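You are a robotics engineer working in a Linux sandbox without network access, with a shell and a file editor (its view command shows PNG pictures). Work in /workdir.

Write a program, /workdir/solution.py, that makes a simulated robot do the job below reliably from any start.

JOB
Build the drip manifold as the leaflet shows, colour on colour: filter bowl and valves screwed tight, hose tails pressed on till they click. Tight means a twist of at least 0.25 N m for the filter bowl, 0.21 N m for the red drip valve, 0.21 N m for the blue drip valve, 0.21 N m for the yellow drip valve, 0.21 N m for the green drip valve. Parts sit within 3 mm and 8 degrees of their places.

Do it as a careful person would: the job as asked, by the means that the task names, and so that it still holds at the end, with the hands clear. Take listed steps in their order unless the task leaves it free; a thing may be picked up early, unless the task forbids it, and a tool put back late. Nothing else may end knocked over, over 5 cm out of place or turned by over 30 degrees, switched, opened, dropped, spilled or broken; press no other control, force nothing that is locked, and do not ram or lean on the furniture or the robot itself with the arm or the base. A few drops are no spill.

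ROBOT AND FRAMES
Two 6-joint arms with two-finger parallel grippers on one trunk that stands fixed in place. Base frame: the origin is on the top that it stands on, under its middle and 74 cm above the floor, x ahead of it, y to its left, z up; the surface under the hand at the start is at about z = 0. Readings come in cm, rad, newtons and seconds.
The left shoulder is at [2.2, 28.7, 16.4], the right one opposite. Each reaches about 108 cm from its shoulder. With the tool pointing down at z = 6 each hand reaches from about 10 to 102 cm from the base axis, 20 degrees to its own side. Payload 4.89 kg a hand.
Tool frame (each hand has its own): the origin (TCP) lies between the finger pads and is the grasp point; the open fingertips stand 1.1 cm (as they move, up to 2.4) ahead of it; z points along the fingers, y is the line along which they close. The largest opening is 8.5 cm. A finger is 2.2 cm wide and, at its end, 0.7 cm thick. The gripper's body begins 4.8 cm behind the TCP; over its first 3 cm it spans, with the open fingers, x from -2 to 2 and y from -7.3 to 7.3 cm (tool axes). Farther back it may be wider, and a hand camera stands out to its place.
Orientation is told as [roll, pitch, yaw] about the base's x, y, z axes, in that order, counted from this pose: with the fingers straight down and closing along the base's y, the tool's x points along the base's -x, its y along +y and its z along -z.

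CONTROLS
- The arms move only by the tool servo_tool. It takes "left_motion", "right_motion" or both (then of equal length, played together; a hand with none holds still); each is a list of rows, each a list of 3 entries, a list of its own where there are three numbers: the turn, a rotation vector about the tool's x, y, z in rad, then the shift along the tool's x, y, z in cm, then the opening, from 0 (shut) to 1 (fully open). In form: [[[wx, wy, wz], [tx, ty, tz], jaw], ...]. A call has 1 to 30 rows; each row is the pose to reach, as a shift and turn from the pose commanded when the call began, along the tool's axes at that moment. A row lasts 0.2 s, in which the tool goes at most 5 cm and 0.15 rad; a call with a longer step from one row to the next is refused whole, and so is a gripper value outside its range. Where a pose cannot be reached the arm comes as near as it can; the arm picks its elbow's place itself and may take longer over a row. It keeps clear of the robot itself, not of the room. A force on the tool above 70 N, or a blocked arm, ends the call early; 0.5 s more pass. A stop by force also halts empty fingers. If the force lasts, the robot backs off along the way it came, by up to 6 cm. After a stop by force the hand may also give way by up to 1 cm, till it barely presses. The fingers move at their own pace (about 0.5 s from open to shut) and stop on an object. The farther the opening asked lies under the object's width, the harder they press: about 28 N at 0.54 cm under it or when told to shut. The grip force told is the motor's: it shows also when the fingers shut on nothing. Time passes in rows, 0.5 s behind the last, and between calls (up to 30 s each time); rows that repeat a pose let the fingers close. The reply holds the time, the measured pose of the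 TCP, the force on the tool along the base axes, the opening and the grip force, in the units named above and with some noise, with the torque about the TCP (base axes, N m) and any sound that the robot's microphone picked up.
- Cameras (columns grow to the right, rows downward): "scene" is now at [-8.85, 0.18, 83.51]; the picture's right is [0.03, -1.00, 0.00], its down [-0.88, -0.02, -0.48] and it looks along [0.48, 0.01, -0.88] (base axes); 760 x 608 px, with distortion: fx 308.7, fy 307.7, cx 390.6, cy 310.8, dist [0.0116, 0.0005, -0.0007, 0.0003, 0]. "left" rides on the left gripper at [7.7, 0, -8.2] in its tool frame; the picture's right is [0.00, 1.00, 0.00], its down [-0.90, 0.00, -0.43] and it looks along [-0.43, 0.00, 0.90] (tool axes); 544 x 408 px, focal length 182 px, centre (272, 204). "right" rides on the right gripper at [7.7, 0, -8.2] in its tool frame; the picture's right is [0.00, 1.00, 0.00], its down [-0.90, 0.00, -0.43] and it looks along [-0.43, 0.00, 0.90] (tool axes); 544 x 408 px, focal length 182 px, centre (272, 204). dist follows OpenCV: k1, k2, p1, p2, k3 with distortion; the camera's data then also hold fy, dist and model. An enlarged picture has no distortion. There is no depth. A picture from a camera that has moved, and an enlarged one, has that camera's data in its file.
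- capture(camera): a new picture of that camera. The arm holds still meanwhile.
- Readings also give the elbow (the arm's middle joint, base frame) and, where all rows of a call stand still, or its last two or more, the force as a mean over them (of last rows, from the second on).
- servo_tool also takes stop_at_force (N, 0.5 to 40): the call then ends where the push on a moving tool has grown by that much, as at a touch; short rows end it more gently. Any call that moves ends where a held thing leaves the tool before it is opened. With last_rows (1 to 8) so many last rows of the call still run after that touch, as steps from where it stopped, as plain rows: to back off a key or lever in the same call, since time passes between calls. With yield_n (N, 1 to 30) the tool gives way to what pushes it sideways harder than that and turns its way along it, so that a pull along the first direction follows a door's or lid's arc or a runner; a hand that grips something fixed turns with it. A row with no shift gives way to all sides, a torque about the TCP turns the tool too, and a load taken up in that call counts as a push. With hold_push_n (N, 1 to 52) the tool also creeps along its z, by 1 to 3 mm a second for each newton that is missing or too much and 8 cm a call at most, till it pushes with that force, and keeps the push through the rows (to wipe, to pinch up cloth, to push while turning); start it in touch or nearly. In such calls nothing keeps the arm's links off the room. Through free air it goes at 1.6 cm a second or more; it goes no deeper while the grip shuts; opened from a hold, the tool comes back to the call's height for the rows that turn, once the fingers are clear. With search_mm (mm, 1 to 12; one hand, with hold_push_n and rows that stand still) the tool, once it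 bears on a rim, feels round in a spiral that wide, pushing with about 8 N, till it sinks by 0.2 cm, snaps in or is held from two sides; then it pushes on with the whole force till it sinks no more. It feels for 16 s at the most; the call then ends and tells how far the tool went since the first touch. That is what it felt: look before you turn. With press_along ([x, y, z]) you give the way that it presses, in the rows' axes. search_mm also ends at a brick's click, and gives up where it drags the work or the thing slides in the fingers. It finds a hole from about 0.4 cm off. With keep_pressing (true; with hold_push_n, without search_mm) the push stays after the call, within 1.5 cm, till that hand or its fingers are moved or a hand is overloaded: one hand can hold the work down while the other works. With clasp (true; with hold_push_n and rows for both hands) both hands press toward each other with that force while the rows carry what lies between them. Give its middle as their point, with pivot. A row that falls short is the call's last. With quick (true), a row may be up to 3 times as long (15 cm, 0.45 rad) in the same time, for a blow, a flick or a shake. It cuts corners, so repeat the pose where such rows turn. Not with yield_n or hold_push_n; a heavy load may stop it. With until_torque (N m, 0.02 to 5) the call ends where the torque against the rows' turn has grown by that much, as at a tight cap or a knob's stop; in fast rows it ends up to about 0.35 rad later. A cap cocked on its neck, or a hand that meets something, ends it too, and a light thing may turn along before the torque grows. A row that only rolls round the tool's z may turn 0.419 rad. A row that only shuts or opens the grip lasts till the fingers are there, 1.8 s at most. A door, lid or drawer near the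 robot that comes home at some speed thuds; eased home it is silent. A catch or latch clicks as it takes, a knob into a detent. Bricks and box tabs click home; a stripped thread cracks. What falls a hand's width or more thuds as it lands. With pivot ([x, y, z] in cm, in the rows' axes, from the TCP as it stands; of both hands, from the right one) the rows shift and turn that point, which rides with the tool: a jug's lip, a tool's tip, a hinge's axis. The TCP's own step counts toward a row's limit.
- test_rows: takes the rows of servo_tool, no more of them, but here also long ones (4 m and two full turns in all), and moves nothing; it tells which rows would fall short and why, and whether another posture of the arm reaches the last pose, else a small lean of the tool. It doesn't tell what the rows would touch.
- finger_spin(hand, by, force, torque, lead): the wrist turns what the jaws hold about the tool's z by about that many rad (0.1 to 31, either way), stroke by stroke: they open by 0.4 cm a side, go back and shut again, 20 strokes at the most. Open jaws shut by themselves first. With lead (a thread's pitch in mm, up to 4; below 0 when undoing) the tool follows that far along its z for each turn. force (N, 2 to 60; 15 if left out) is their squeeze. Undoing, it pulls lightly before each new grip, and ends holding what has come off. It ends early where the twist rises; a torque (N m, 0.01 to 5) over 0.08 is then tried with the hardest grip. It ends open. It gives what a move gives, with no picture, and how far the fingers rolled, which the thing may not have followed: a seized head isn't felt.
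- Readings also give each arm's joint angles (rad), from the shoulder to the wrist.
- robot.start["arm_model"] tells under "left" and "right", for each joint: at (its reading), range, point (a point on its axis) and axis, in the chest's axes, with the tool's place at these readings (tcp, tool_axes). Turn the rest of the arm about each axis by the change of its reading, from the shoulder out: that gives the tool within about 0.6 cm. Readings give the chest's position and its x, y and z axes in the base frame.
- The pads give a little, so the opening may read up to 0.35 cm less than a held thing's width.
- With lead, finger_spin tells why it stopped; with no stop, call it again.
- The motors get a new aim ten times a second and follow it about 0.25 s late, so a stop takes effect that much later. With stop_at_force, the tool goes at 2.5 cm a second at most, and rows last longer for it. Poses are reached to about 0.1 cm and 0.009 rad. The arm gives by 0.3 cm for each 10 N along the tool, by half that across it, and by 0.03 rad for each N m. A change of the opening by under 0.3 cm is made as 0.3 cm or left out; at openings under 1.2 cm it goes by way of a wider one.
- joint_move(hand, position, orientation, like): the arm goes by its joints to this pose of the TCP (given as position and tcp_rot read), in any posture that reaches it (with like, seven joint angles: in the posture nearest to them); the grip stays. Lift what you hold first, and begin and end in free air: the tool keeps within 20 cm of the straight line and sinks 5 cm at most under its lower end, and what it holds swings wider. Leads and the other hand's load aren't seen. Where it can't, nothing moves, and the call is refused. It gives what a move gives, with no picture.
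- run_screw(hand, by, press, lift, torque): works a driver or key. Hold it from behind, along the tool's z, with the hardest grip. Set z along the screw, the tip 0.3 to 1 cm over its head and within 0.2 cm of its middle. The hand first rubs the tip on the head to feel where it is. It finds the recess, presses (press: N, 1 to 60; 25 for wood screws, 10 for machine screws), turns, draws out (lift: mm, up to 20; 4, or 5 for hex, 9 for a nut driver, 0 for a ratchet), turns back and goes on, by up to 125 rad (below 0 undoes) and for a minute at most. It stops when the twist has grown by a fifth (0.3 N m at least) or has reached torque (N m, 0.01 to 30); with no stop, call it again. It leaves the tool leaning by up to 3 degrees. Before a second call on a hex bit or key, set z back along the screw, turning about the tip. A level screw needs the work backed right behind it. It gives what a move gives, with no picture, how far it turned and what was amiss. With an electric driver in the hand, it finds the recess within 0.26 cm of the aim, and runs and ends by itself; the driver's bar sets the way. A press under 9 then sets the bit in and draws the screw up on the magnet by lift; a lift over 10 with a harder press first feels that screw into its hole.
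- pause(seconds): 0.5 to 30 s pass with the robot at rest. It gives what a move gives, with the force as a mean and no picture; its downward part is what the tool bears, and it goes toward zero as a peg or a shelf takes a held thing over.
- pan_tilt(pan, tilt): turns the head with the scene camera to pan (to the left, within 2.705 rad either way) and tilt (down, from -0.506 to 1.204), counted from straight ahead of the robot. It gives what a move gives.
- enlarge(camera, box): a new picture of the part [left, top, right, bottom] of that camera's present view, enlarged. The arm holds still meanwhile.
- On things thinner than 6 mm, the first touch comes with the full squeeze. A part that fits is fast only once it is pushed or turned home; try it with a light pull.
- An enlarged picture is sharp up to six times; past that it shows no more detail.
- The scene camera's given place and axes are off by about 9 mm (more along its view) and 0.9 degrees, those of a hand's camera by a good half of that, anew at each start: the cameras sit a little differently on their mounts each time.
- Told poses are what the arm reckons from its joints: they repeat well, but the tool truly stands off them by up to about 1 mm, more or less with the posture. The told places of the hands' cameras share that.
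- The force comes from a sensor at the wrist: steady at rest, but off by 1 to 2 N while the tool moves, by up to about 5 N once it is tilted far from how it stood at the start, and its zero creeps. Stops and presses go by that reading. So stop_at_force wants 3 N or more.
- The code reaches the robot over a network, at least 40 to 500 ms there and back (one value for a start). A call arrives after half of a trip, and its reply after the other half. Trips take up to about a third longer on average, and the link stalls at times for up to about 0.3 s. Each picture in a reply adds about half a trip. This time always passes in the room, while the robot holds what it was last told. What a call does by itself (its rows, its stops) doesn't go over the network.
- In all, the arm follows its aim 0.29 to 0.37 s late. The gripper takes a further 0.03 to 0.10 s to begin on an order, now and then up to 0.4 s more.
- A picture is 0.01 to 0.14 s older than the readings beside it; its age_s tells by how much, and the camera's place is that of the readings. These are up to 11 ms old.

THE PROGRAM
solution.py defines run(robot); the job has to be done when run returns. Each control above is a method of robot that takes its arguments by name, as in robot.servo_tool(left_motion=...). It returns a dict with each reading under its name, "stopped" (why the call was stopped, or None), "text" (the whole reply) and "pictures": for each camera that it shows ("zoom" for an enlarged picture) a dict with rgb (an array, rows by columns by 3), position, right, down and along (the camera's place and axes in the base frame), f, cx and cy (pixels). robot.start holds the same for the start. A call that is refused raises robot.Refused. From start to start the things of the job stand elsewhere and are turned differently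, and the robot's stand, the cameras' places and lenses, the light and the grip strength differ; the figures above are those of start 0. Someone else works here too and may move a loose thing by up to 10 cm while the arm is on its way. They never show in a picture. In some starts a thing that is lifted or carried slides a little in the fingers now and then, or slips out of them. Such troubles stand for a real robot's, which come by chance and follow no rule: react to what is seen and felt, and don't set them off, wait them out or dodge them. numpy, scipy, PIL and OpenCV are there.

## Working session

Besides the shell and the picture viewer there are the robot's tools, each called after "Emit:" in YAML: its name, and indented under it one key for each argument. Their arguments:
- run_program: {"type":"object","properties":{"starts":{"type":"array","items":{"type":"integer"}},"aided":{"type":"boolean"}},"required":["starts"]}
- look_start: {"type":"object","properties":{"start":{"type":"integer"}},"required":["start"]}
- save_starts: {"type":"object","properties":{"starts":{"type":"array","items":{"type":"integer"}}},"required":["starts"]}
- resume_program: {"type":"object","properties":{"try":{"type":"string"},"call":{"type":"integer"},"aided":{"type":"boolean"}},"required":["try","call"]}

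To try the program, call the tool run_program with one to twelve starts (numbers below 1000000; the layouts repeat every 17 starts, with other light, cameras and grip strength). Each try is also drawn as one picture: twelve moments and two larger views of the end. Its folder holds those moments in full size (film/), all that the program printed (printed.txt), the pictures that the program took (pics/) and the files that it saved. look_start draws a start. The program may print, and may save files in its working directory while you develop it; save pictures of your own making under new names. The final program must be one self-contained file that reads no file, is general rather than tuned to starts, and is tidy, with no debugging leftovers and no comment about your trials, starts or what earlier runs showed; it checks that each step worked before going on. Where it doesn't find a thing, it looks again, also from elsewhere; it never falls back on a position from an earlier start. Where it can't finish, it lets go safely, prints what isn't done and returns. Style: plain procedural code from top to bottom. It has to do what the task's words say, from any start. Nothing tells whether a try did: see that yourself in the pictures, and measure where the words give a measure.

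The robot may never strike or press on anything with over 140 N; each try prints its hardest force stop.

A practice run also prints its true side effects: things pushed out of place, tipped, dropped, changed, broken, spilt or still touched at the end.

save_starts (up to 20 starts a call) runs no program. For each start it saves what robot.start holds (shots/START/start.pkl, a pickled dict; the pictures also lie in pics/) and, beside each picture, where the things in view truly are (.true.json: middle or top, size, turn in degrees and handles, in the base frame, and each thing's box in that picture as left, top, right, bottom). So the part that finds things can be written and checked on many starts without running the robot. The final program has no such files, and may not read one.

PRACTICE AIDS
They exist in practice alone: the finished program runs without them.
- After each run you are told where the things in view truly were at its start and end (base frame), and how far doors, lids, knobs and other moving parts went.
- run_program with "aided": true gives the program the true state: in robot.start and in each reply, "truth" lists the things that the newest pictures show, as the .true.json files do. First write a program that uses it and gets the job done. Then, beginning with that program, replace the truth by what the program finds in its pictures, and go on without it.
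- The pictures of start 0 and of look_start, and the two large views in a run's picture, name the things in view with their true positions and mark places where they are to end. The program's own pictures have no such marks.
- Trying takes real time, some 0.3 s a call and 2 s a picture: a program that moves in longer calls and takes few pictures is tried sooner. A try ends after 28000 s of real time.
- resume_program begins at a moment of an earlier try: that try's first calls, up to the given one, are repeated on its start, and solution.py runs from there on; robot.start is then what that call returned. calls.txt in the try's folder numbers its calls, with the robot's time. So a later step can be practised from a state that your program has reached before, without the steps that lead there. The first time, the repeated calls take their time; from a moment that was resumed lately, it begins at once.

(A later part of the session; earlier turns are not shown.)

```bash
cd /workdir; cat src/e_plan.py
```

```text
# ---------------------------------------------------------------- planning

# For each kind of part, its width where it is gripped and the height of that place.
GRIPS = {"screen": (2.76, 3.3), "seal": (0.8, 0.22), "bowl": (5.15, 4.0),
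         "washer": (3.3, 0.22), "valve": (3.2, 1.55), "tail": (2.88, 1.55)}
NECKS = {"valve": ((2.7, 3.6), (1.6, 5.05)), "tail": ((2.7, 2.7), (1.14, 4.3))}
SEAL_WALL = 2.39
# Angles between tool and part, with their costs. Up to END_ON the part can go straight to
# its place; a steeper grip first stands it on the table, or lays it down to be gripped anew.
END_ON = 0.45
SLANTS = [(0, 0), (0.97, 2.8), (1.1, 3), (-0.77, 3), (1.2, 4.4), (-0.87, 4.4), (-1.0, 6), (-1.17, 6), (2.5, 7)]
SLANTS += [(sign * slant, cost) for sign in (-1, 1) for slant, cost in
           ((0.17, 0.5), (0.35, 1.3), (0.6, 3), (1.35, 6), (1.57, 6), (1.69, 6), (1.9, 6), (2.15, 7))]
# Room round the gripper, with the cost of having no more than that.
MARGINS = ((1.2, 0), (0.6, 0.6), (0.2, 2.2), (0, 7))
MAP_CELL, MAP_CORNER, MAP_SIZE = 0.2, np.array([-10, -80]), np.array([500, 800])
MAP_PLACES = grid(*(MAP_CORNER[i] + MAP_CELL * np.arange(MAP_SIZE[i]) for i in (0, 1)), [0]).reshape(*MAP_SIZE, 3)
CLUTTER = 6.0
HOVER = 9.0
YAWS = np.arange(24) * np.pi / 12


def cells(points):
    return tuple(np.clip(np.round((points[..., :2] - MAP_CORNER) / MAP_CELL), 0, MAP_SIZE - 1).astype(int).T)


def near(place, radius):
    return np.linalg.norm(MAP_PLACES[..., :2] - place[:2], axis=2) < radius


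def widened(image, margin):
    size = 2 * round(margin / MAP_CELL) + 1
    return cv2.dilate(image, cv2.getStructuringElement(cv2.MORPH_ELLIPSE, (size, size)))


def heights_of(point_sets):
    heights, points = np.zeros(MAP_SIZE, np.float32), np.vstack(point_sets)
    np.maximum.at(heights, cells(points), points[:, 2])
    return cv2.morphologyEx(heights, cv2.MORPH_CLOSE, np.ones((4, 4), np.uint8))


def board_points(board):
    """The top of the board's plate and of its pipes."""
    slabs = [((-BOARD_HALF[0], BOARD_HALF[0]), (-BOARD_HALF[1], BOARD_HALF[1]), BOARD_TOP), ((-5, 6.2), (-13.2, -10), PIPE_TOP)]
    slabs += [((x - 1.6, x + 1.6), (-13.2, 13.2), PIPE_TOP) for x in (PORTS[0][0], HEAD[0])]
    return to_world(board, np.vstack([grid(span(*xs, 0.4), span(*ys, 0.4), [z]) for xs, ys, z in slabs]))


def bare_table(views):
    """The cells in which the table shows, or would show but for the things of the job."""
    shown = np.max([sample(view["paint"]["table"] * view["free"], project(view, MAP_PLACES)) for view in views], 0)
    covered = heights_of([board_points(state.board)] + [skin(part) for part in state.loose if skin(part)[:, 2].min() < 0.5])
    return (cv2.GaussianBlur(shown, (0, 0), 4) > 0.3) | (widened(covered, 1) > 0)


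def leaflet_points(leaflet):
    """The top of the leaflet, which stands like a tent."""
    tent = grid(span(-0.3, LEAFLET_DEPTH, 0.2), span(-LEAFLET_HALF - 0.3, LEAFLET_HALF + 0.3, 0.4), [0])
    tent[:, 2] = 1 + np.interp(tent[:, 0], (0, LEAFLET_RISE[0], LEAFLET_DEPTH), (0, LEAFLET_RISE[2], 0))
    return to_world(leaflet, tent)


def can_rest(part):
    """Whether a part could lie like that: neither in the air nor inside the board or the leaflet."""
    points = skin(part)
    above = points[:, 2] - heights_of([board_points(state.board), leaflet_points(state.leaflet)])[cells(points)]
    return np.median(above) > -0.7 and above.min() < 3


def height_map(without=None):
    """How high things stand on the table; where the table doesn't show, unknown clutter may."""
    solids = fittings(state.board) + [part for part in state.loose if part is not without]
    things = heights_of([board_points(state.board), leaflet_points(state.leaflet), *state.bumps] + [skin(one) for one in solids])
    ground = np.where(state.bare, 0, CLUTTER)
    if without:
        ground[near(middle(without), 8)] = skin(without)[:, 2].min() - (0.9 if without["kind"] in RINGS else -0.1)
    return np.where(things > 0, np.maximum(things, ground), ground).astype(np.float32)


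def box_points(ranges, step):
    points = grid(*(span(*ends, step) for ends in ranges))
    return points[((points == points[0]) | (points == points[-1])).any(1)]


def gripper_points(gap):
    """Points on the gripper in its tool frame, and how far above other things each has to stay."""
    body = [((-3.9, 3.9), (-3.9, 3.9), (-20, -7)), ((-2, 2), (-7, 7), (-10.5, -7)),
            ((-5.7, -3), (-1.8, 1.8), (-12.5, -8)), ((3, 10.8), (-2.6, 2.6), (-12.2, -7.8))]
    fingers = np.vstack([box_points(ranges, 0.6) for ranges in finger_boxes(gap)])
    body = np.vstack([box_points(ranges, 1.2) for ranges in body])
    return np.vstack([fingers, body]), np.r_[np.where(fingers[:, 2] < -1.2, 0.3, 0), np.full(len(body), 2.0)]


def underside(pose, gripper):
    """Points of the gripper and the wrist that have to stay above the height map."""
    points, slack = gripper
    yaw = heading(pose)
    aside = np.array([-np.sin(yaw), np.cos(yaw), 0])
    inward = unit(np.cross(aside, pose["axes"][:, 2]))
    joints = backed(pose, WRIST_BACK)["origin"] + np.array([(0, 0), (10, 0), (10, 6), (10, 13)]) @ [inward, SIDES[state.hand] * aside]
    return np.vstack([to_world(pose, points) - np.outer(slack, UP), (joints[:, None] + circle(6, -7, 8)).reshape(-1, 3)])


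def pose_cost(pose, gripper, maps):
    """What speaks against a pose: little room, a lean, a wrist near its base or its limit."""
    lean, twist = attitude(pose)
    if np.linalg.norm(lean) > 1.05 or abs(twist) > MAX_TWIST - 0.1:
        return np.inf
    points = underside(pose, gripper)
    where = cells(points)
    tight = min([cost for heights, (_, cost) in zip(maps, MARGINS) if (points[:, 2] > heights[where]).all()], default=np.inf)
    reach = np.linalg.norm(backed(pose, WRIST_BACK)["origin"][:2] - state.bases[state.hand])
    repeats = sum(np.abs(np.diag(axes.T @ pose["axes"])).min() > 0.9 for axes in state.tried)
    return tight + 2 * np.linalg.norm(lean) + 0.1 * abs(twist) + 0.8 * max(0, KEEP_OUT - reach) + 2 * repeats


def cheapest_reachable(options, purpose):
    """The cheapest of the options whose poses the arm can reach."""
    options = [option for option in options if option["cost"] < np.inf]
    wrists = np.array([backed(option["pose"], WRIST_BACK)["origin"] for option in options])
    costs = np.array([option["cost"] for option in options])
    for _ in range(min(len(options), 30)):
        best = costs.argmin()
        if reachable([backed(options[best]["pose"], HOVER), options[best]["pose"], *options[best].get("then", [])]):
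            return options[best]
        costs += 0.7 * (np.linalg.norm(wrists - wrists[best], axis=1) < 4)
        costs[best] = np.inf
    raise Setback(f"there is no room {purpose}")


def grasp_pose(point, axes, width, depth):
    """The tool's pose when the fingertips, shut to that width, reach that deep past the point."""
    return backed(dict(origin=point, axes=axes), tip_ahead(width) - depth)


def grasps(part):
    """Ways to grip a part: round its side at several slants, or by its two ends."""
    axis, (width, height) = part["axes"][:, 2], GRIPS[part["kind"]]
    level = unit(np.cross(UP, axis) + [0, 1e-4, 0])
    for azimuth in YAWS:
        frame = np.c_[np.cross(level, axis), level, axis] @ turn(azimuth * UP)
        for slant, cost in SLANTS:
            axes = frame @ turn([0, slant, 0]) @ DOWN
            if "lever" in part and abs(slant) < END_ON:
                cost += 6 * ramp(abs(part["lever"] @ axes[:, 1]), 0.25, 0.75) ** 2
            for depth in (0.6, 1.0) if abs(slant) > END_ON else (0.6,):
                pose = grasp_pose(part["origin"] + height * axis, axes, width, depth)
                yield dict(pose=pose, width=width, depth=depth, slant=slant, cost=cost + 0.6 - depth)
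            for neck_width, neck_height in NECKS.get(part["kind"], ()) if abs(slant) > END_ON else ():
                for depth in (0.3, 0.1 - 0.55 * abs(np.cos(slant))):
                    pose = grasp_pose(part["origin"] + neck_height * axis, axes, neck_width, depth)
                    yield dict(pose=pose, width=neck_width, depth=depth, slant=None, cost=12 - neck_width - 3 * depth)
        for sign in (-1, 1) if part["kind"] not in RINGS else ():
            length = SHAPES[part["kind"]]["height"]
            pose = grasp_pose(middle(part), frame @ turn([sign * np.pi / 2, 0, 0]) @ DOWN, length, 0.8)
            yield dict(pose=pose, width=length, depth=0.8, slant=None, cost=8)


def wall_grasps(seal):
    """The soft seal stays round only if it is pinched by its wall, best where that stands highest."""
    (width, height), axis = GRIPS["seal"], seal["axes"][:, 2]
    for axes in (turn(yaw * UP) @ DOWN for yaw in YAWS):
        for outward in np.outer((-1, 1), unit(np.cross(axis, axes[:, 0]))):
            pose = grasp_pose(seal["origin"] + SEAL_WALL * outward + height * axis, axes, width, 0.45)
            yield dict(pose=pose, width=width, slant=0, cost=-20 * outward[2])


def rim_grasps(seal):
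    """Ways to put the fingers round the outside of a level seal."""
    width = 2 * SHAPES["seal"]["radius"]
    for yaw in YAWS:
        yield dict(pose=grasp_pose(seal["origin"], turn(yaw * UP) @ DOWN, width, 0.6), width=width, slant=0, cost=0)


def plan_grasp(part, ways):
    heights = height_map(without=part)
    maps = [widened(heights, margin) for margin, _ in MARGINS]
    options = [option for option in ways(part) if option["pose"]["axes"][2, 2] < -0.49]
    grippers = {width: gripper_points(width + 1.2) for width in {option["width"] for option in options}}
    for option in options:
        option["cost"] += pose_cost(option["pose"], grippers[option["width"]], maps)
    return cheapest_reachable(options, "to grip it")


def pose_holding(place, axes):
    """The tool's pose, turned little from those axes, that holds the part upright at the place."""
    axes = turn(swing(axes @ state.held["axes"][:, 2], UP)) @ axes
    return dict(origin=place - axes @ state.held["origin"], axes=axes)


def plan_on_board(place, poses, costs, gap):
    """The best of the poses, which have those costs of their own, for work at a place on the board."""
    heights = height_map()
    heights[near(place, 3.2) | (heights < PIPE_TOP + 0.1)] = 0
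    maps, gripper = [widened(heights, margin) for margin, _ in MARGINS], gripper_points(gap)
    options = [dict(pose=pose, cost=cost + pose_cost(pose, gripper, maps)) for pose, cost in zip(poses, costs)]
    return cheapest_reachable(options, "at its place")["pose"]


def plan_placing(place):
    """The tool's axes for putting the held part on its place, best with the camera along the board."""
    along = state.board["axes"][:, 1] * -np.sign(to_local(state.board, place)[1])
    poses = [pose_holding(place, state.board["axes"] @ turn(yaw * UP) @ DOWN) for yaw in YAWS[::2]]
    costs = [-1.5 * pose["axes"][:, 0] @ along for pose in poses]
    return plan_on_board(place, poses, costs, reading("finger_gap") + 0.9)["axes"]


def resting_poses():
    """Poses of the tool, with costs, that stand or lay the held part on the table at the origin."""
    tips = np.vstack([grid(*ranges) for gap in (0, 1.2) for ranges in finger_boxes(reading("finger_gap") + gap)]) + 0.05 * UP
    for yaw in np.arange(16) * np.pi / 8:
        pose = upright_pose((0, 0, 0), yaw)
        axis = pose["axes"] @ state.held["axes"][:, 2]
        upright, slant = swing(axis, UP), angle_between(axis, UP)
        # A part that is let go slightly askew settles on its foot by itself, a ring from any slant.
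        ways = [(upright * (1 - askew / max(slant, 0.3)), 4 * askew, False) for askew in (0, 0.17, 0.28)]
        ways.append((swing(axis, unit(axis * (1, 1, 0) + [1e-6, 0, 0])), 8, True))
        for rotation, cost, lying in [(0.3 * upright, 0, False)] if state.held["kind"] in RINGS else ways:
            leaning = moved(pose, 0, rotation)
            part = compose(leaning, state.held)
            lowest = min(skin(part)[:, 2].min(), to_world(leaning, tips)[:, 2].min())
            drop = skin(part)[:, 2].min() - lowest
            yield moved(leaning, -np.r_[middle(part)[:2], lowest]), cost + 20 * drop, lying


def plan_set_down():
    """A pose that leaves the held part on free table: standing, else lying handy for the next grip."""
    heights = height_map()
    maps, gripper = [widened(heights, margin) for margin, _ in MARGINS], gripper_points(reading("finger_gap") + 1.2)
    room = cv2.distanceTransform(np.uint8(heights <= 0), cv2.DIST_L2, 5) * MAP_CELL
    sites = [site for site in grid(np.arange(14, 66, 3), np.arange(-60, 61, 3), [0])
             if room[cells(site)] > 4.5 and np.linalg.norm(site[:2] - state.bases[state.hand]) > KEEP_OUT + 2]
    site_costs = [0.03 * np.linalg.norm(site - tool_pose()["origin"]) - 0.3 * min(room[cells(site)], 8) for site in sites]
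    options = []
    for pose, cost, lying in resting_poses():
        if underside(pose, gripper)[:len(gripper[0]), 2].min() < 0:
            continue
        again = [grasp["pose"] for grasp in (grasps(compose(pose, state.held)) if lying else ())
                 if grasp["slant"] in (1.1, -0.77) and abs(grasp["pose"]["axes"][2, 1]) < 0.1 > grasp["pose"]["axes"][2, 2]]
        for index in np.argsort(site_costs)[:40]:
            option = dict(pose=moved(pose, sites[index]))
            option["cost"] = cost + site_costs[index] + pose_cost(option["pose"], gripper, maps)
            if lying and option["cost"] < np.inf:
                for then in (moved(one, sites[index]) for one in again[::2]):
                    options.append(dict(option, then=[then], cost=option["cost"] + pose_cost(then, gripper, maps)))
            else:
                options.append(option)
    return cheapest_reachable(options, "to set it down")["pose"]


def clear_height(poses):
    """The least height of the TCP at which the gripper and its load pass well over everything."""
    if state.bare is None:
        return SURVEY_Z
    heights = widened(height_map(), 2.5)
    points, slack = gripper_points(reading("finger_gap") if state.held else FULL_GAP)
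    load = skin(state.held) if state.held else gripper_points(3)[0]
    gripper = np.vstack([points, load]), np.r_[slack, np.zeros(len(load))]
    return 2.5 + max((heights[cells(points)] - points[:, 2]).max() + pose["origin"][2]
                     for pose, points in ((pose, underside(pose, gripper)) for pose in poses))


def travel(goal, gap=FULL_GAP):
    """Goes up, over and down to the goal, no higher than needed."""
    start = tool_pose()
    z = clear_height([start] + line(start, goal))
    corners = [start, raised(start, z), raised(goal, z), goal]
    follow([pose for a, b in zip(corners, corners[1:]) for pose in line(a, b)], 0 if state.held else gap)
```

```bash
cd /workdir; cat src/f_job.py
```

```text
# ---------------------------------------------------------------- looking round

SURVEY_Z = 32
SURVEYS = (((54, 51), (54, 31), (54, 10), (38, 10), (38, 31), (38, 51)),
           ((46, 60), (62, 58), (62, 40), (46, 40), (46, 20), (46, 0), (28, 0), (28, 22), (33, 40), (28, 60)))


def park():
    move(raised(tool_pose(), SURVEY_Z))
    move(upright_pose((38, 52 * SIDES[state.hand], SURVEY_Z), 0))


def use(hand):
    """Makes that hand the one at work; the other waits at its side of the table."""
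    if hand != state.hand:
        park()
    state.hand = hand


def view_from(place, z, box=WIDE):
    """A view with the TCP over the place, at that height if there is room."""
    pose = upright_pose(off_base(np.r_[max(place[0], 22), place[1], z], KEEP_OUT), 0)
    travel(raised(pose, clear_height([pose])) if z < SURVEY_Z else pose)
    command("pause", seconds=0.5)
    return look(box)


def survey(places):
    """Views of the whole table, each half by its own hand."""
    views = {}
    for hand in sorted(SIDES, key=lambda hand: hand != state.hand):
        use(hand)
        views[hand] = [view_from((x, y * SIDES[hand]), SURVEY_Z, NARROW) for x, y in places]
    return views


def calibrate_camera():
    """Finds how the hand's camera sits on its mount, from views of the board on three sides."""
    for z in (18, 21):
        centre, views = state.board["origin"], []
        move(upright_pose(centre + [3, 0, SURVEY_Z], 0))
        for yaw in np.array([-1.6, 0, 1.6]) * SIDES[state.hand]:
            move(upright_pose(centre + turn(yaw * UP) @ [3, 0, z], yaw))
            command("pause", seconds=0.5)
            views.append(look())
        board, fix, support = calibrate(detect_board(views[-1:], []) or state.board, views)
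        if support > 0.55:
            state.board, state.fixes[state.hand] = board, fix
            return
    raise Setback("the board is not clearly seen")


def take_stock(views):
    """Updates the loose parts that the views show, and looks in them for those that are lost."""
    for part in state.loose:
        showing = [view for view in views if in_picture(view, skin(part)).mean() > 0.9]
        if part["likeness"] and len(showing) > 1:
            anew = refined(part, showing)
            part.update(anew if anew["likeness"] > LIKELY else dict(likeness=0))
    lost, known = ([part for part in state.loose if bool(part["likeness"]) == sure] for sure in (False, True))
    scenery = scenery_of(state.board, state.leaflet) + [skin(part) for part in known]
    found = detect_parts(views, [name_of(part) for part in lost], scenery, known + fittings(state.board) + state.mirages)
    for part in lost:
        index = next((i for i, one in enumerate(found) if name_of(one) == name_of(part)), None)
        if index is not None:
            part.update(found.pop(index))


def get_bearings(places):
    """Finds the board, the leaflet, the parts and the free table."""
    views = survey(places)
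    state.board = detect_board(sum(views.values(), []), [])
    if not state.board:
        raise Setback("the board is not in sight")
    for hand in reversed(list(views)):
        use(hand)
        calibrate_camera()
    views = [corrected(view, state.fixes[hand]) for hand in views for view in views[hand]]
    state.leaflet = detect_leaflet(views)
    if not state.leaflet:
        raise Setback("the leaflet is not in sight")
    state.loose = [dict(solid(kind, colour, -50 * UP, np.eye(3)), likeness=0) for kind, colour, _ in steps()]
    take_stock(views)
    state.bare = bare_table(views)


def search(part, effort):
    """Looks for a lost part round its last place, and with more effort over the whole table."""
    if effort == 0 and part["origin"][2] > -10:
        take_stock([view_from(part["origin"] + offset, 26) for offset in ((10, -9, 0), (10, 9, 0), (-2, 9, 0), (-2, -9, 0))])
    elif effort < 3:
        take_stock(sum(survey(SURVEYS[effort % 2 - 1]).values(), []))
        state.mirages = []


def locate(name):
    """A loose part of that name, measured from close by."""
    part = min((part for part in state.loose if name_of(part) == name), key=lambda part: part["likeness"])
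    efforts = iter(range(6))
    for _ in range(6):
        if not part["likeness"]:
            search(part, next(efforts))
            continue
        place, expected = middle(part), dict(part)
        use("left" if place[1] > (5 if state.hand == "left" else 18) else "right")
        views = [view_from(place + (2, -8, 0), place[2] + 11)]
        for offset in ((2, 8, 0), (9, 1, 0), (-4, 1, 0)):
            views.append(view_from(place + offset, place[2] + 11))
            part.update(refined(part, views, thorough=True))
            if part["likeness"] > SURE:
                break
        take_stock(views)
        if not part["likeness"]:
            state.mirages.append(expected)
        elif np.linalg.norm(middle(part) - place) < 3:
            if part["kind"] == "valve":
                part["lever"] = lever_direction(part, views)
            return part
    raise Setback("it is nowhere to be seen")


def check_board():
    """Measures the board's place anew, since work on it shifts it; returns the view."""
    command("pause", seconds=0.5)
    back, board = tool_pose(), state.board
    for _ in range(3):
        view = look(WIDE)
        board = fit(board, board_outline, [view], FLAT, (0.6, 0.4, 0.3, 0.2, 0.15, 0.15), board["origin"])
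        if edge_support(view, *board_outline(board, view["eye"])) > 0.55:
            state.board = board
            return view
        views = [view_from(state.board["origin"] + (6, aside, 0), SURVEY_Z) for aside in (-6, 6)]
        board = detect_board(views, state.board["mounted"]) or state.board
        back, state.board = compose(board, relative(state.board, back)), board
        travel(back)
    raise Setback("the board is not clearly seen")


def check_grip():
    """Measures how the part sits in the fingers; it may have slid or swivelled there."""
    if state.held["kind"] in RINGS and reading("finger_gap") < 0.5:
        # It has flipped over and lies flat between the pads.
        state.held.update(origin=np.array([0, -0.18, 4.5 if state.held["kind"] == "seal" else 1.4]), axes=turn([-np.pi / 2, 0, 0]))
        return
    pose, hinge = tool_pose(), np.eye(3)[0 if state.held["kind"] == "seal" else 1]
    part, pivot = compose(pose, state.held), backed(pose, -2 if state.held["kind"] in RINGS else -1.5)["origin"]
    view = look_at(skin(part), 1.2)
    view["free"] = view["whole"]
    reaches, tight, loose = (0.3, 0.2, 0.15, 0.1, 0.1), np.r_[0.3, 0.03, 0.08, 0.01 + 0.02 * hinge], np.r_[1, 0.03, 1, 0.01 + 0.2 * hinge]
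    if part["kind"] in RINGS:
        tight = loose = [0.3, 0.05, 0.08 if part["kind"] == "seal" else 1, 0.2, 0.1, 0.01]
    best = rated(fit(part, outline, [view], tight, reaches, pivot, pose["axes"]), [view])
    shifts, needed = grid(span(-1.2, 1.2, 0.15), [0], span(-1.5, 1.5, 0.15) * loose[2]) @ pose["axes"].T, best["likeness"] + 0.1
    for tilt in np.linspace(-0.75, 0.75, 11) if best["likeness"] < 0.75 else ():
        slid = moved(part, 0, tilt * pose["axes"] @ hinge, pivot)
        slid = moved(slid, shifts[shift_scores(view, slid, shifts).argmax()])
        slid = rated(fit(slid, outline, [view], loose, reaches, pivot, pose["axes"]), [view])
        if slid["likeness"] > max(needed, best["likeness"]):
            best = slid
    state.held = relative(pose, best)


# ---------------------------------------------------------------- handling

# For each kind of part, the height of its bottom as it meets its place, as it rests there, and once home.
HEIGHTS = {"screen": (7.64, 6.2, 6.2), "seal": (11.6, 6.2, 6.2), "bowl": (7.64, 7.2, 6.6),
           "washer": (7.88, 6.24, 6.24), "valve": (7.88, 7.1, 6.6), "tail": (12.4, 10.8, 10.6)}
# The twist that is aimed at in tightening, and the least that counts when the fingers slip sooner.
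TWISTS = {"bowl": (0.48, 0.36), "valve": (0.38, 0.29)}


def steps():
    """Kind, colour and place on the board of each part, in the leaflet's order."""
    order = [("screen", "white", HEAD), ("seal", "orange", HEAD), ("bowl", "black", HEAD)]
    order += [("washer", "orange", port) for port in PORTS]
    order += [(kind, colour, port) for kind in ("valve", "tail") for colour, port in zip(state.board["colours"], PORTS)]
    return [(kind, colour, (*place[:2], HEIGHTS[kind][2])) for kind, colour, place in order]


def place_of(step, z):
    return to_world(state.board, (*step[2][:2], z))


def reach_round(part, ways):
    """Brings the open fingers round the part, with a last look on the way; returns the grasp."""
    grasp = plan_grasp(part, ways)
    pose, width = grasp["pose"], grasp["width"]
    travel(backed(pose, HOVER), width + 1.2)
    command("pause", seconds=0.5)
    view = look_at(skin(part), 1.5)
    anew = fit(part, outline, [view], [0.4, 0.4, 0.03, 1e-3, 1e-3, 1e-3], (0.4, 0.3, 0.2, 0.15, 0.1), middle(part))
    if likeness(view, anew) < 0.3:
        raise Setback("it is no longer where it was")
    pose = moved(pose, middle(anew) - middle(part))
    part.update(anew)
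    move(backed(pose, HOVER - 2))
    touched = move(backed(pose, 1), guard=6)
    if not touched:
        settle(backed(pose, 1))
        touched = move(pose, guard=4, step=0.2)
    if touched:
        # The fingertips swing forward as they close, so they need that much room.
        move(backed(tool_pose(), tip_ahead(width) - tip_ahead(width + 1.2) + (0 if part["kind"] in RINGS else 0.1)))
    return dict(grasp, short=np.linalg.norm(tool_pose()["origin"] - pose["origin"]))


def ease_off(seal):
    """Lifts the seal half off its peg, which leaves no room for a finger inside it.

    The ring folds up under the least squeeze, so the fingers close only till they feel it.
    Returns False if the fingers find that it lies flat on something instead.
    """
    if reach_round(seal, rim_grasps)["short"] > 0.4:
        move(backed(tool_pose(), HOVER))
        return False
    for gap in 2 * SHAPES["seal"]["radius"] - 0.04 * np.arange(1, 9):
        set_gap(gap + 0.4)
        set_gap(gap)
        if reading("finger_force") > 0.55:
            break
    lifted, heights = backed(tool_pose(), 1), height_map(without=seal)
    way = min(np.outer((1, -1), lifted["axes"][:, 0]), key=lambda way: max(3, heights[near(seal["origin"] + 3 * way, 3)].max()))
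    state.tried.append(lifted["axes"])
    follow([lifted, lifted, moved(lifted, 1.1 * way), moved(lifted, 2.2 * way)])
    seal.update(moved(seal, 1.2 * way))
    let_go(7)
    return True


def pick(part):
    """Grips the part and lifts it clear."""
    grasp = reach_round(part, wall_grasps if part["kind"] == "seal" else grasps)
    state.tried.append(grasp["pose"]["axes"])
    if grasp["short"] > (0.8 if part["kind"] in RINGS else max(grasp["depth"], 0.3)):
        state.bumps += [to_world(tool_pose(), box_points(tip, 0.3)) for tip in finger_boxes(reading("finger_gap"))[::5]]
        raise Setback("something is in the way of the fingers")
    if abs(set_gap(0) - grasp["width"]) > 0.45:
        set_gap(grasp["width"] + 1.2)
        raise Setback("the fingers missed it")
    state.loose = [other for other in state.loose if other is not part]
    state.held = relative(tool_pose(), solid(*name_of(part), part["origin"], part["axes"]))
    aside = middle(state.held)[1]
    state.held = moved(state.held, np.array([0, np.sign(aside) * SEAL_WALL * (part["kind"] == "seal") - aside, 0]))
    move(moved(tool_pose(), 3 * UP), step=0.8)
    if heights_of([leaflet_points(state.leaflet)])[cells(skin(part))].any():
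        move(backed(tool_pose(), 7), step=1)
    state.tried, state.bumps = [], []


def let_go(distance):
    """Opens the fingers a little and draws them back."""
    set_gap(reading("finger_gap") + 0.9)
    move(backed(tool_pose(), distance), step=2)


def set_down():
    """Leaves the held part on a free spot of the table."""
    state.placed = False
    check_grip()
    pose = plan_set_down()
    travel(moved(pose, 4 * UP))
    if not move(moved(pose, UP), guard=4):
        move(moved(pose, -UP), guard=4, step=0.2)
    state.loose.append(dict(compose(tool_pose(), state.held), likeness=LIKELY))
    let_go(7)


def held_slant():
    return angle_between(state.held["axes"][:, 2], -UP)


def fetch(name):
    """Takes a part so that it points along the fingers; one that lies is stood up first."""
    for _ in range(6):
        part = locate(name)
        on_peg = name[0] == "seal" and part["origin"][2] > 1.3 and angle_between(part["axes"][:, 2], UP) < 0.15
        if on_peg and ease_off(part):
            continue
        pick(part)
        if held_slant() < END_ON:
            return
        set_down()
    raise Setback("it cannot be taken the right way up")


def held_height():
    return compose(tool_pose(), state.held)["origin"][2]


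def lower_onto(step, axes):
    """Lowers the held part from above its place; returns whether it is ready to be let go."""
    kind, (entry, rest, _) = step[0], HEIGHTS[step[0]]
    above = pose_holding(place_of(step, entry + 0.6), axes)
    if move(above, guard=5):
        return False
    settle(above)
    if kind == "seal":
        # The finger inside the ring has no room beside the screen, so the ring slides down by itself.
        return True
    if not move(pose_holding(place_of(step, rest - 0.9), axes), guard=4, step=0.15):
        return False
    slack = 0.9 if kind == "washer" else 0.25
    if held_height() > rest + slack:
        servo(still_rows(3, 0), hold_push_n=6, search_mm=4, press_along=[float(v) for v in -above["axes"][2]])
    return held_height() < rest + 1.4 * slack


def put_on(step):
    """Carries the held part to its place, lowers it and lets go of it."""
    kind, (entry, rest, _) = step[0], HEIGHTS[step[0]]
    hover = entry + {"seal": 3, "bowl": 7}.get(kind, 5)
    for _ in range(3):
        axes = plan_placing(place_of(step, entry if kind == "seal" else rest))
        travel(pose_holding(place_of(step, hover), axes))
        check_board()
        check_grip()
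        if held_slant() > END_ON + 0.1 or abs(reading("finger_gap") - GRIPS[kind][0]) > 0.45:
            raise Setback("it has shifted in the fingers")
        state.tried.append(axes)
        move(pose_holding(place_of(step, hover - 1.5), axes))
        state.placed = True
        if lower_onto(step, axes):
            let_go(4 if kind == "seal" else 8)
            return
        move(moved(tool_pose(), (hover - held_height()) * UP), step=1)
    raise Setback("it does not go onto its place")


def seat_ring(step, ring):
    """Brings down a ring that is stuck on the thread.

    If it hangs askew, one finger pushes its low side in and wipes that upward. Then both fingertips push it home.
    """
    (inner, _), outer = SHAPES[step[0]]["profile"][0], SHAPES[step[0]]["radius"]
    low, wide, narrow = unit(ring["axes"][:, 2] * (1, 1, 0)), 2 * outer + 1.6, 2 * inner + 0.3
    below = place_of(step, step[2][2] - 0.3 + tip_ahead(wide))
    poses = [upright_pose(below, np.arctan2(low[1], low[0]) + yaw) for yaw in YAWS]
    pose = plan_on_board(below, poses, [40 * (pose["axes"][:, 0] @ low) ** 2 for pose in poses], wide)
    travel(backed(pose, 7), wide)
    if angle_between(ring["axes"][:, 2], UP) > 0.3 and not move(pose, guard=4):
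        inward = -0.98 * np.sign(pose["axes"][:, 1] @ low) * pose["axes"][:, 1]
        corners = [moved(pose, shift) for shift in (0, inward, inward + 1.8 * UP, 2.8 * UP)]
        follow([one for a, b in zip(corners, corners[1:]) for one in line(a, b, 0.2)], guard=12)
    pose = dict(pose, origin=place_of(step, step[2][2] + 0.5 + tip_ahead(narrow)))
    move(backed(pose, 2.5))
    set_gap(narrow)
    move(pose, guard=6, step=0.2)
    let_go(8)


def seen_on_place(step, height):
    """The part as it shows on its place: level at about that height or, if it is a ring, askew."""
    check_board()
    place, radius = place_of(step, height), SHAPES[step[0]]["radius"]
    beside = [one for one in fittings(state.board) if np.linalg.norm(one["origin"][:2] - place[:2]) < 1]
    level = dict(solid(*step[:2], place, np.eye(3)), beside=beside)
    guesses = [(moved(level, rise * UP), [0.02, 0.02, 1, 0.02, 0.02, 1e-3]) for rise in (0, 0.6, 1.3)]
    for way in circle(1, 0, 8) if step[0] in RINGS else ():
        askew = moved(level, UP + 0.15 * radius * way, 0.4 * np.cross(UP, way), place)
        guesses.append((askew, [0.2, 0.2, 0.3 if step[0] == "seal" else 0.03, 0.1, 0.1, 1e-3]))
    views = [look_at(skin(level) + 0.6 * UP, 2)]
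    for aside in (-7, 7) if step[0] == "seal" else ():
        travel(upright_pose(place + (0, aside, 11), 0))
        command("pause", seconds=0.5)
        views.append(look_at(skin(level) + 0.6 * UP, 2))
    return max((rated(fit(guess, outline, views, freedom, (0.4, 0.3, 0.2, 0.15, 0.1), guess["origin"]), views)
                for guess, freedom in guesses), key=lambda part: part["likeness"] - 0.05 * (part["origin"][2] > height + 0.5))


def height_on_place(step, expected):
    """The height at which the part sits on its place; one that sits badly counts as loose again."""
    ring = step[0] in RINGS
    for count in range(4 if ring else 2):
        if count and ring:
            seat_ring(step, part)
        elif count:
            travel(upright_pose(place_of(step, tool_pose()["origin"][2]), heading(tool_pose())))
        part = seen_on_place(step, expected)
        shows = part["likeness"] > 0.45
        if shows and part["origin"][2] < HEIGHTS[step[0]][1] + 0.35:
            return part["origin"][2]
    if not (ring and shows):
        state.placed = False
        state.loose.append(dict(part, beside=[], likeness=part["likeness"] * shows))
    raise Setback("it does not sit on its place")


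def regrip(goal, width):
    """Lets go of a screwed part, winds the wrist back by half a turn and grips again.

    Returns what the sensor reads for no twist at all.
    """
    set_gap(width + 0.8)
    pose = tool_pose()
    twist = attitude(pose)[1]
    back = np.pi if twist + np.pi < MAX_TWIST else 0
    rolls = [dict(pose, axes=pose["axes"] @ turn(-angle * UP)) for angle in np.arange(1, 9) * np.pi / 8 if back]
    follow(rolls + [upright_pose(goal, heading(pose) + twist + back)] * 3)
    no_twist = reading("torque")[2]
    if set_gap(0) < width - 0.45:
        raise Setback("the fingers missed it")
    return no_twist


def room_to_turn():
    return attitude(tool_pose())[1] + MAX_TWIST


def stroke():
    """Turns the gripped part clockwise by up to half a turn; returns whether it resisted."""
    count = int(np.clip(room_to_turn() * 8 / np.pi, 1, 8))
    rows = [row(k * np.pi / 8 * UP, (0, 0, 0), 0) for k in range(1, count + 1)]
    return "torque" in (servo(rows, hold_push_n=5, until_torque=0.1)["stopped"] or "")


def tighten(aim, no_twist):
    """Turns on in small steps, pressing the board to the table; returns the greatest twist felt at rest."""
    twist = 0
    for count in range(10):
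        if twist > aim or room_to_turn() < -0.05 or (count > 2 and twist < 0.1):
            break
        servo([row(angle * UP, (0, 0, 0), 0) for angle in (0, 0.04, 0.08)], hold_push_n=10)
        twist = max(twist, reading("torque")[2] - no_twist)
    return twist


def screw_tight(step):
    """Screws the part down in half turns till it resists, and tightens it."""
    (width, height), (aim, least), pose = GRIPS[step[0]], TWISTS[step[0]], tool_pose()
    goal = place_of(step, step[2][2] + height + tip_ahead(width) - 0.6)
    pose = upright_pose(goal, heading(pose) + attitude(pose)[1])
    move(backed(pose, 6), width + 0.8)
    if move(pose, guard=6):
        raise Setback("something is in the way of the fingers")
    for _ in range(11):
        no_twist = regrip(goal, width)
        if stroke() and tighten(aim, no_twist) > least:
            let_go(8)
            return
    raise Setback("it does not get tight")


def press_home(step):
    """Presses on the top of the hose tail with shut fingers till it clicks."""
    pose = tool_pose()
    top = place_of(step, HEIGHTS["tail"][1] + SHAPES["tail"]["height"] + tip_ahead(0))
    pose = upright_pose(top, heading(pose) + attitude(pose)[1])
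    move(backed(pose, 3))
    set_gap(0)
    for push in (36, 50):
        move(backed(pose, 1))
        settle(backed(pose, 1))
        if move(backed(pose, -0.8), guard=4, step=0.25):
            servo(still_rows(8, 0), hold_push_n=push)
        move(backed(pose, 5))
        if "snap" in state.sounds or "click" in state.sounds:
            set_gap(FULL_GAP)
            return
    raise Setback("it does not click")


def mount(step):
    """Fetches one part, puts it on and fastens it, with a look at it after each."""
    kind, (_, rest, home) = step[0], HEIGHTS[step[0]]
    if state.held:
        set_down()
    if not state.placed:
        fetch(step[:2])
        state.sounds = ""
        put_on(step)
    height = height_on_place(step, rest)
    if rest != home:
        press_home(step) if kind == "tail" else screw_tight(step)
        height = height_on_place(step, home)
    if height > home + 0.35:
        raise Setback("it sits too high")
    state.board["mounted"].append(step)


def back_off():
    """After a setback: notes a dropped part as lost and takes the fingers out of the way."""
    command("pause", seconds=1)
    if state.held and fingers_empty():
        if not state.placed:
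            state.loose.append(dict(solid(*name_of(state.held), tool_pose()["origin"] * (1, 1, 0), np.eye(3)), likeness=0))
        state.held = None
    if not state.held:
        let_go(float(np.clip(clear_height([tool_pose()]) - tool_pose()["origin"][2], 0, HOVER)))


def attempt(task, argument, tries):
    """Runs a task till it works out, at most that many times; returns whether it did."""
    for count in range(tries):
        try:
            if count:
                back_off()
            task(argument)
            return True
        except (Setback, state.robot.Refused) as setback:
            print(f"Setback: {setback}")
    return False


def withdraw(_):
    """Puts down whatever is still held and takes the hand away."""
    back_off()
    if state.held:
        set_down()
    park()


def run(robot):
    begin(robot)
    for hand in SIDES:
        use(hand)
    if not any(attempt(get_bearings, places, 1) for places in SURVEYS * 2):
        attempt(withdraw, None, 2)
        print("Not done: the whole manifold, since the board or the leaflet was not found.")
        return
    for step in steps():
        print(f"Mounting the {step[1]} {step[0]}.")
        state.tried, state.bumps, state.placed = [], [], False
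        if not attempt(mount, step, 7):
            break
    attempt(withdraw, None, 3)
    missing = [f"{colour} {kind}" for kind, colour, _ in steps()[len(state.board["mounted"]):]]
    print(f"Not done: {', '.join(missing)}." if missing else "The manifold is built.")
```

```bash
cd /workdir; cat dev/build.sh dev/debug.py dev/ev.sh dev/stress.py dev/rbuild.py dev/r4.py dev/v.py dev/lib.py dev/ed.py
```

```text
#!/bin/bash
# usage: build.sh [LIMIT]   (without LIMIT: the clean program)
cd /workdir
python3 - <<'PY'
import glob
open('solution.py','w').write('\n\n\n'.join(open(f).read().strip('\n') for f in sorted(glob.glob('src/[a-y]_*.py')))+'\n')
PY
if [ -n "$1" ]; then echo "LIMIT=$1; STOP_AFTER=${2:-99}" >> solution.py; cat dev/debug.py >> solution.py; fi
python3 -m py_compile solution.py && wc -l solution.py
# ---- development only
import pickle as _pk, time as _tm, sys as _sys, traceback as _tb, copy as _cp
np.set_printoptions(precision=2, suppress=True, linewidth=200)
_D = dict(t0=_tm.time(), pics=[], n=0, limit=LIMIT, log=open('log.txt', 'w'), truth={}, setbacks=0)
class _Watchdog(BaseException): pass
_print = print
def dbg(*a):
    _print(f"[{_D['n']} {getattr(state, 'readings', {}).get('time_s')}]", *a, file=_D['log'], flush=True)
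def print(*a):
    dbg('PRINT', *a)
    if str(a[0]).startswith('Setback'): _D['setbacks'] += 1 + 10 * ('tight' in a[0])
    elif not str(a[0]).startswith('Mounting'): _print(*a)
_command = command
def command(control, **arguments):
    if _tm.time() - _D['t0'] > _D['limit'] or _D['n'] > 4000: raise _Watchdog()
    f = _sys._getframe(1); names = []
    while f and len(names) < 7 and f.f_code.co_name not in ('run', 'mount', 'attempt'): names.append(f.f_code.co_name); f = f.f_back
    tag = '<'.join([n for n in names if n not in ('servo', 'follow', 'look', 'wrapped', '<listcomp>', '<genexpr>')][:3])
    r = _command(control, **arguments); _D['n'] += 1; h = state.hand
    for t in r.get('truth') or []: _D['truth'][t['name'] + (str(np.round(t['centre'])) if 'washer' in t['name'] else '')] = dict(t, n=_D['n'])
    if control == 'enlarge':
        p = dict(r['pictures']['zoom'])
        p.update(cam=h, tag=tag, n=_D['n'], truth=r.get('truth'), tool=tool_pose(), fix=state.fixes[h].copy(), gap=reading('finger_gap'), **_cp.deepcopy(dict(held=state.held, board=state.board, loose=state.loose, leaflet=state.leaflet)))
        p['rgb'] = cv2.imencode('.jpg', p['rgb'], [cv2.IMWRITE_JPEG_QUALITY, 97, cv2.IMWRITE_JPEG_SAMPLING_FACTOR, cv2.IMWRITE_JPEG_SAMPLING_FACTOR_444])[1]
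        _D['pics'].append(p); _D['last'] = r.get('truth'); dbg('  .pic', len(_D['pics']) - 1, tag)
    elif control == 'capture': pass
    elif control == 'test_rows':
        dbg('  .test', tag, r['text'][:200].replace('\n', ' | '))
    else:
        extra = [l[:150] for l in r['text'].split('\n') if not l.startswith(('left_', 'right_', 'chest', 'head', 'time_s')) and 'joints allow' not in l and 'stops so far' not in l]
        dbg('  .', tag, h[0], r[h + '_position'], r[h + '_tcp_rot'], 'F', r[h + '_force'], 'Tz', r[h + '_torque'][2], 'g', r[h + '_finger_gap'], r[h + '_finger_force'], 'j6', r[h + '_joint angles'][-1], *extra)
    return r
def _err(part):
    key = {'valve': 'drip valve'}.get(part['kind'], part['kind'])
    ts = [t for t in _D.get('last') or [] if key in t['name'] and (part['kind'] not in ('valve', 'tail') or part['colour'] in t['name'])]
    text = f"{part['colour']} {part['kind']} mid {middle(part)} tilt {np.degrees(angle_between(UP, part['axes'][:, 2])):.1f} like {part.get('likeness', -1):.2f}"
    if ts:
        t = min(ts, key=lambda t: np.linalg.norm(middle(part) - t['centre']))
        text += f" ERR {middle(part) - t['centre']} ttilt {t.get('tilt')}"
    return text
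def _wrap(name, after):
    inner = globals()[name]
    def wrapped(*a, **k):
        c = _tm.process_time(); r = inner(*a, **k)
        try: text = after(r, *a, **k)
        except Exception as e: text = 'dbg failed ' + repr(e)
        if text is not None: dbg(name.upper(), text, f'cpu {_tm.process_time() - c:.1f}')
        return r
    globals()[name] = wrapped
def _boardtext():
    b = state.board; ts = [t for t in _D.get('last') or [] if 'board' in t['name'] or 'manifold' in t['name']]
    return f"{b['origin']} yaw {np.degrees(np.arctan2(b['axes'][1, 0], b['axes'][0, 0])):.2f}" + ''.join(f" TRUE {t['centre']} {t['yaw']}" for t in ts[:1])
def _rated(r, *a):
    _D['best'] = max(_D.get('best', 0), r['likeness'])
def _best():
    b = _D.get('best', 0); _D['best'] = 0; return f' best {b:.2f}'
def _sup(r, *a): _D['sup'] = r
_wrap('rated', _rated); _wrap('edge_support', _sup); _wrap('look', lambda *a: _best() and None)
_wrap('calibrate', lambda r, *a: f'fix {r[1] * [1, 1, 1, 100, 100, 100]} support {r[2]:.2f}')
_wrap('take_stock', lambda r, *a: ' '.join(f"{p['colour'][0]}{p['kind'][:2]}{p['likeness']:.2f}" for p in state.loose))
_wrap('locate', lambda r, *a: _err(r))
_wrap('check_board', lambda r: _boardtext() + f" support {_D['sup']:.2f}")
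_wrap('check_grip', lambda r: _err(compose(tool_pose(), state.held)) + f" inhand {state.held['origin']} {state.held['axes'][:, 2]}" + _best())
_wrap('plan_grasp', lambda r, *a: f"slant {r['slant']} w {r['width']} cost {r['cost']:.1f} at {r['pose']['origin']} lean {attitude(r['pose'])[0]} twist {attitude(r['pose'])[1]:.2f}")
_wrap('plan_set_down', lambda r, *a: f"at {r['origin']} lean {attitude(r)[0]} part tilt {angle_between(UP, compose(r, state.held)['axes'][:, 2]):.2f}")
_wrap('pick', lambda r, *a: f"inhand {state.held['origin']} {state.held['axes'][:, 2]}")
def _snap(r, *a):
    _D.setdefault('snaps', {})[_D['n']] = _cp.deepcopy({k: v for k, v in vars(state).items() if k not in ('robot', 'readings')}); return f"resume at {_D['n']}"
_wrap('tighten', lambda r, *a: f'{r:.2f} zero {a[1]}')
_wrap('seen_on_place', lambda r, *a: _err(r))
_wrap('mount', _snap); _wrap('get_bearings', _snap)
_mount = mount
def mount(step):
    if len(state.board['mounted']) >= globals().get('STOP_AFTER', 99) or _D['setbacks'] > 9: raise _Watchdog()
    _mount(step)
_run = run
def run(robot):
    try: _run(robot)
    except _Watchdog: _print('WATCHDOG')
    except Exception: _print(_tb.format_exc()[-900:]); dbg(_tb.format_exc())
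    finally:
        _pk.dump(_D['pics'], open('pics.pkl', 'wb')); _pk.dump(_D.get('snaps'), open('snaps.pkl', 'wb')); _D['log'].close()
        _print('real', round(_tm.time() - _D['t0']), 'cpu', round(_tm.process_time()), 'pics', len(_D['pics']), 'setbacks', _D['setbacks'], 'mounted', len((state.board or {}).get('mounted', [])))
#!/bin/bash
grep -v -E '^\[[0-9. ]*\]   \.|TAKE_STOCK|resume at' /workdir/runs/$1/log.txt | sed -E 's/ cpu [0-9.]+$//; s/ +/ /g' | cut -c1-${2:-200}
_servo = servo
def servo(rows, **options):
    if state.held and _D.get('drop') and _sys._getframe(2).f_code.co_name == 'travel':
        _D['drop'] = False
        k = int(_D['rng'].integers(0, len(rows))); gap = reading('finger_gap') + 0.6
        rows = rows[:k] + [[r[0], r[1], gap / 8.5] for r in (rows + rows[-1:] * 3)[k:k + 3]]
        command('servo_tool', **{f'{state.hand}_motion': rows}); dbg('DROPPED at', tool_pose()['origin'], 'row', k)
        return _servo(still_rows(1, 0))
    return _servo(rows, **options)
def _run(robot):
    begin(robot); _D['rng'] = np.random.default_rng(int(abs(robot.start['left_position'][0]) * 1000) + SEED)
    for hand in SIDES: use(hand)
    if not any(attempt(get_bearings, places, 1) for places in SURVEYS * 2): _print('no bearings'); return
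    failed = []; out = []
    for step in steps():
        if any(f[2][:2] == step[2][:2] and f[0] == 'valve' for f in failed): continue
        print(f"Mounting the {step[1]} {step[0]}.")
        state.tried, state.bumps, state.placed = [], [], False
        _D['drop'] = d = _D['rng'].random() < PDROP; _D['setbacks'] = 0
        ok = attempt(mount, step, 5); out.append(f"{step[1][0]}{step[0][:2]}{'D' * d}{_D['setbacks']}{'' if ok else '-FAIL'}"); _D['out'] = out
        if not ok:
            failed.append(step); _D['drop'] = False; attempt(withdraw, None, 2)
            same = [p for p in state.loose if name_of(p) == step[:2]]
            if same and not state.placed:
                worst = _D.get('located') if any(p is _D.get('located') for p in same) and all(p['likeness'] for p in same) else min(same, key=lambda p: p['likeness'])
                state.loose = [p for p in state.loose if p is not worst]
_wrap('locate', lambda r, *a: _D.update(located=r))
_run2 = run
def run(robot):
    _run2(robot); _print(*_D.get('out', []))
# usage: rbuild.py RUN CALL script.py LIMIT : solution.py = program + debug + state at CALL + script (defines go())
import sys,pickle,zlib,base64,os
run,call,script,limit=sys.argv[1:5]; call=int(call)
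os.system(f'/workdir/dev/build.sh {limit}')
S=pickle.load(open(f'/workdir/runs/{run}/snaps.pkl','rb')); k=max(n for n in S if n<=call); s=S[k]
P=[p for p in pickle.load(open(f'/workdir/runs/{run}/pics.pkl','rb')) if k<p['n']<=call]
if P: p=P[-1]; s.update(board=p['board'],loose=p['loose'],held=p['held'],hand=p['cam'])
open('/workdir/solution.py','a').write(f'''
import zlib,base64
_S={base64.b64encode(zlib.compress(pickle.dumps(s)))!r}
{open(script).read()}
def _run(robot):
    vars(state).update(_pk.loads(zlib.decompress(base64.b64decode(_S)))); state.robot=robot; state.readings={{}}; state.bumps=[]
    command('pause',seconds=0.5); state.gaps[state.hand]=0 if state.held else reading('finger_gap')
    go()
''')
def go():
    for step in steps()[len(state.board['mounted']):END]:
        state.tried,state.bumps,state.placed=[],[],False
        _print(attempt(mount,step,7))
# usage: v.py run start idx idx ... -> pics/a.png
from lib import *
run,s=sys.argv[1:3]; P=load(s,run); idx=[int(i) for i in sys.argv[3:]]
n=len(idx); cols=1 if n==1 else 2 if n<=4 else 3
sheet([P[i]['rgb'] for i in idx],'a',cols,(1200//cols,900//cols) if n>1 else (800,600),[f"{i} {P[i]['tag'][:30]}" for i in idx])
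import sys,pickle,glob,time; sys.path.insert(0,'/workdir/dev')
from sheet import sheet
paint_maps=lambda rgb:None
for f in sorted(glob.glob('/workdir/src/[a-y]_*.py')): exec(compile(open(f).read(),f,'exec'))
np.set_printoptions(precision=3, suppress=True, linewidth=200)
STARTS=[18,19,21,22,23,25,26,27,29,30,32,33]
def load(s,run='007'):
    P=pickle.load(open(f'/workdir/runs/{run}_start{s}/pics.pkl','rb'))
    for p in P:
        if p['rgb'].ndim<3: p['rgb']=cv2.imdecode(p['rgb'],1)
    return P
S9=[34,35,36,37,39,40,42,43,46,47,49,50]
def truths(P):
    T={}
    for p in P:
        for t in p['truth'] or []: T[t['name']+(str(t['centre']) if 'washer' in t['name'] else '')]=t
    return list(T.values())
def kc(n):
    k=[k for k in('screen','seal','bowl','washer','drip valve','tail') if k in n]
    if not k: return None,None
    k=k[0].split()[-1]; return k,(n.split()[0] if k in('valve','tail') else {'screen':'white','bowl':'black'}.get(k,'orange'))
def draw(v,X,im=None,col=(0,255,255),k=2):
    if im is None: im=cv2.resize(np.clip(v['rgb'],0,255).astype(np.uint8),None,fx=k,fy=k,interpolation=cv2.INTER_CUBIC)
    for u in (project(v,X)+.5)*k-.5:
        if np.all(np.abs(u)<5000): cv2.circle(im,tuple(int(x) for x in np.round(u*8)),9,col,-1,cv2.LINE_AA,3)
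    return im
def sub(name, old, new, count=1):
    import glob
    path=glob.glob('/workdir/src/'+name+'_*.py')[0] if len(name)==1 else name
    s=open(path).read()
    assert s.count(old)>=1, ('missing', path, old)
    assert count!=1 or s.count(old)==1, ('multi', old)
    open(path,'w').write(s.replace(old,new))
def setfn(name, fn, new):
    import glob,re
    path=glob.glob('/workdir/src/'+name+'_*.py')[0]
    s=open(path).read()
    m=re.search(r'^def '+fn+r'\(.*?(?=\n\n\n|\Z)', s, re.S|re.M)
    assert m, fn
    open(path,'w').write(s[:m.start()]+new.strip('\n')+s[m.end():])
```

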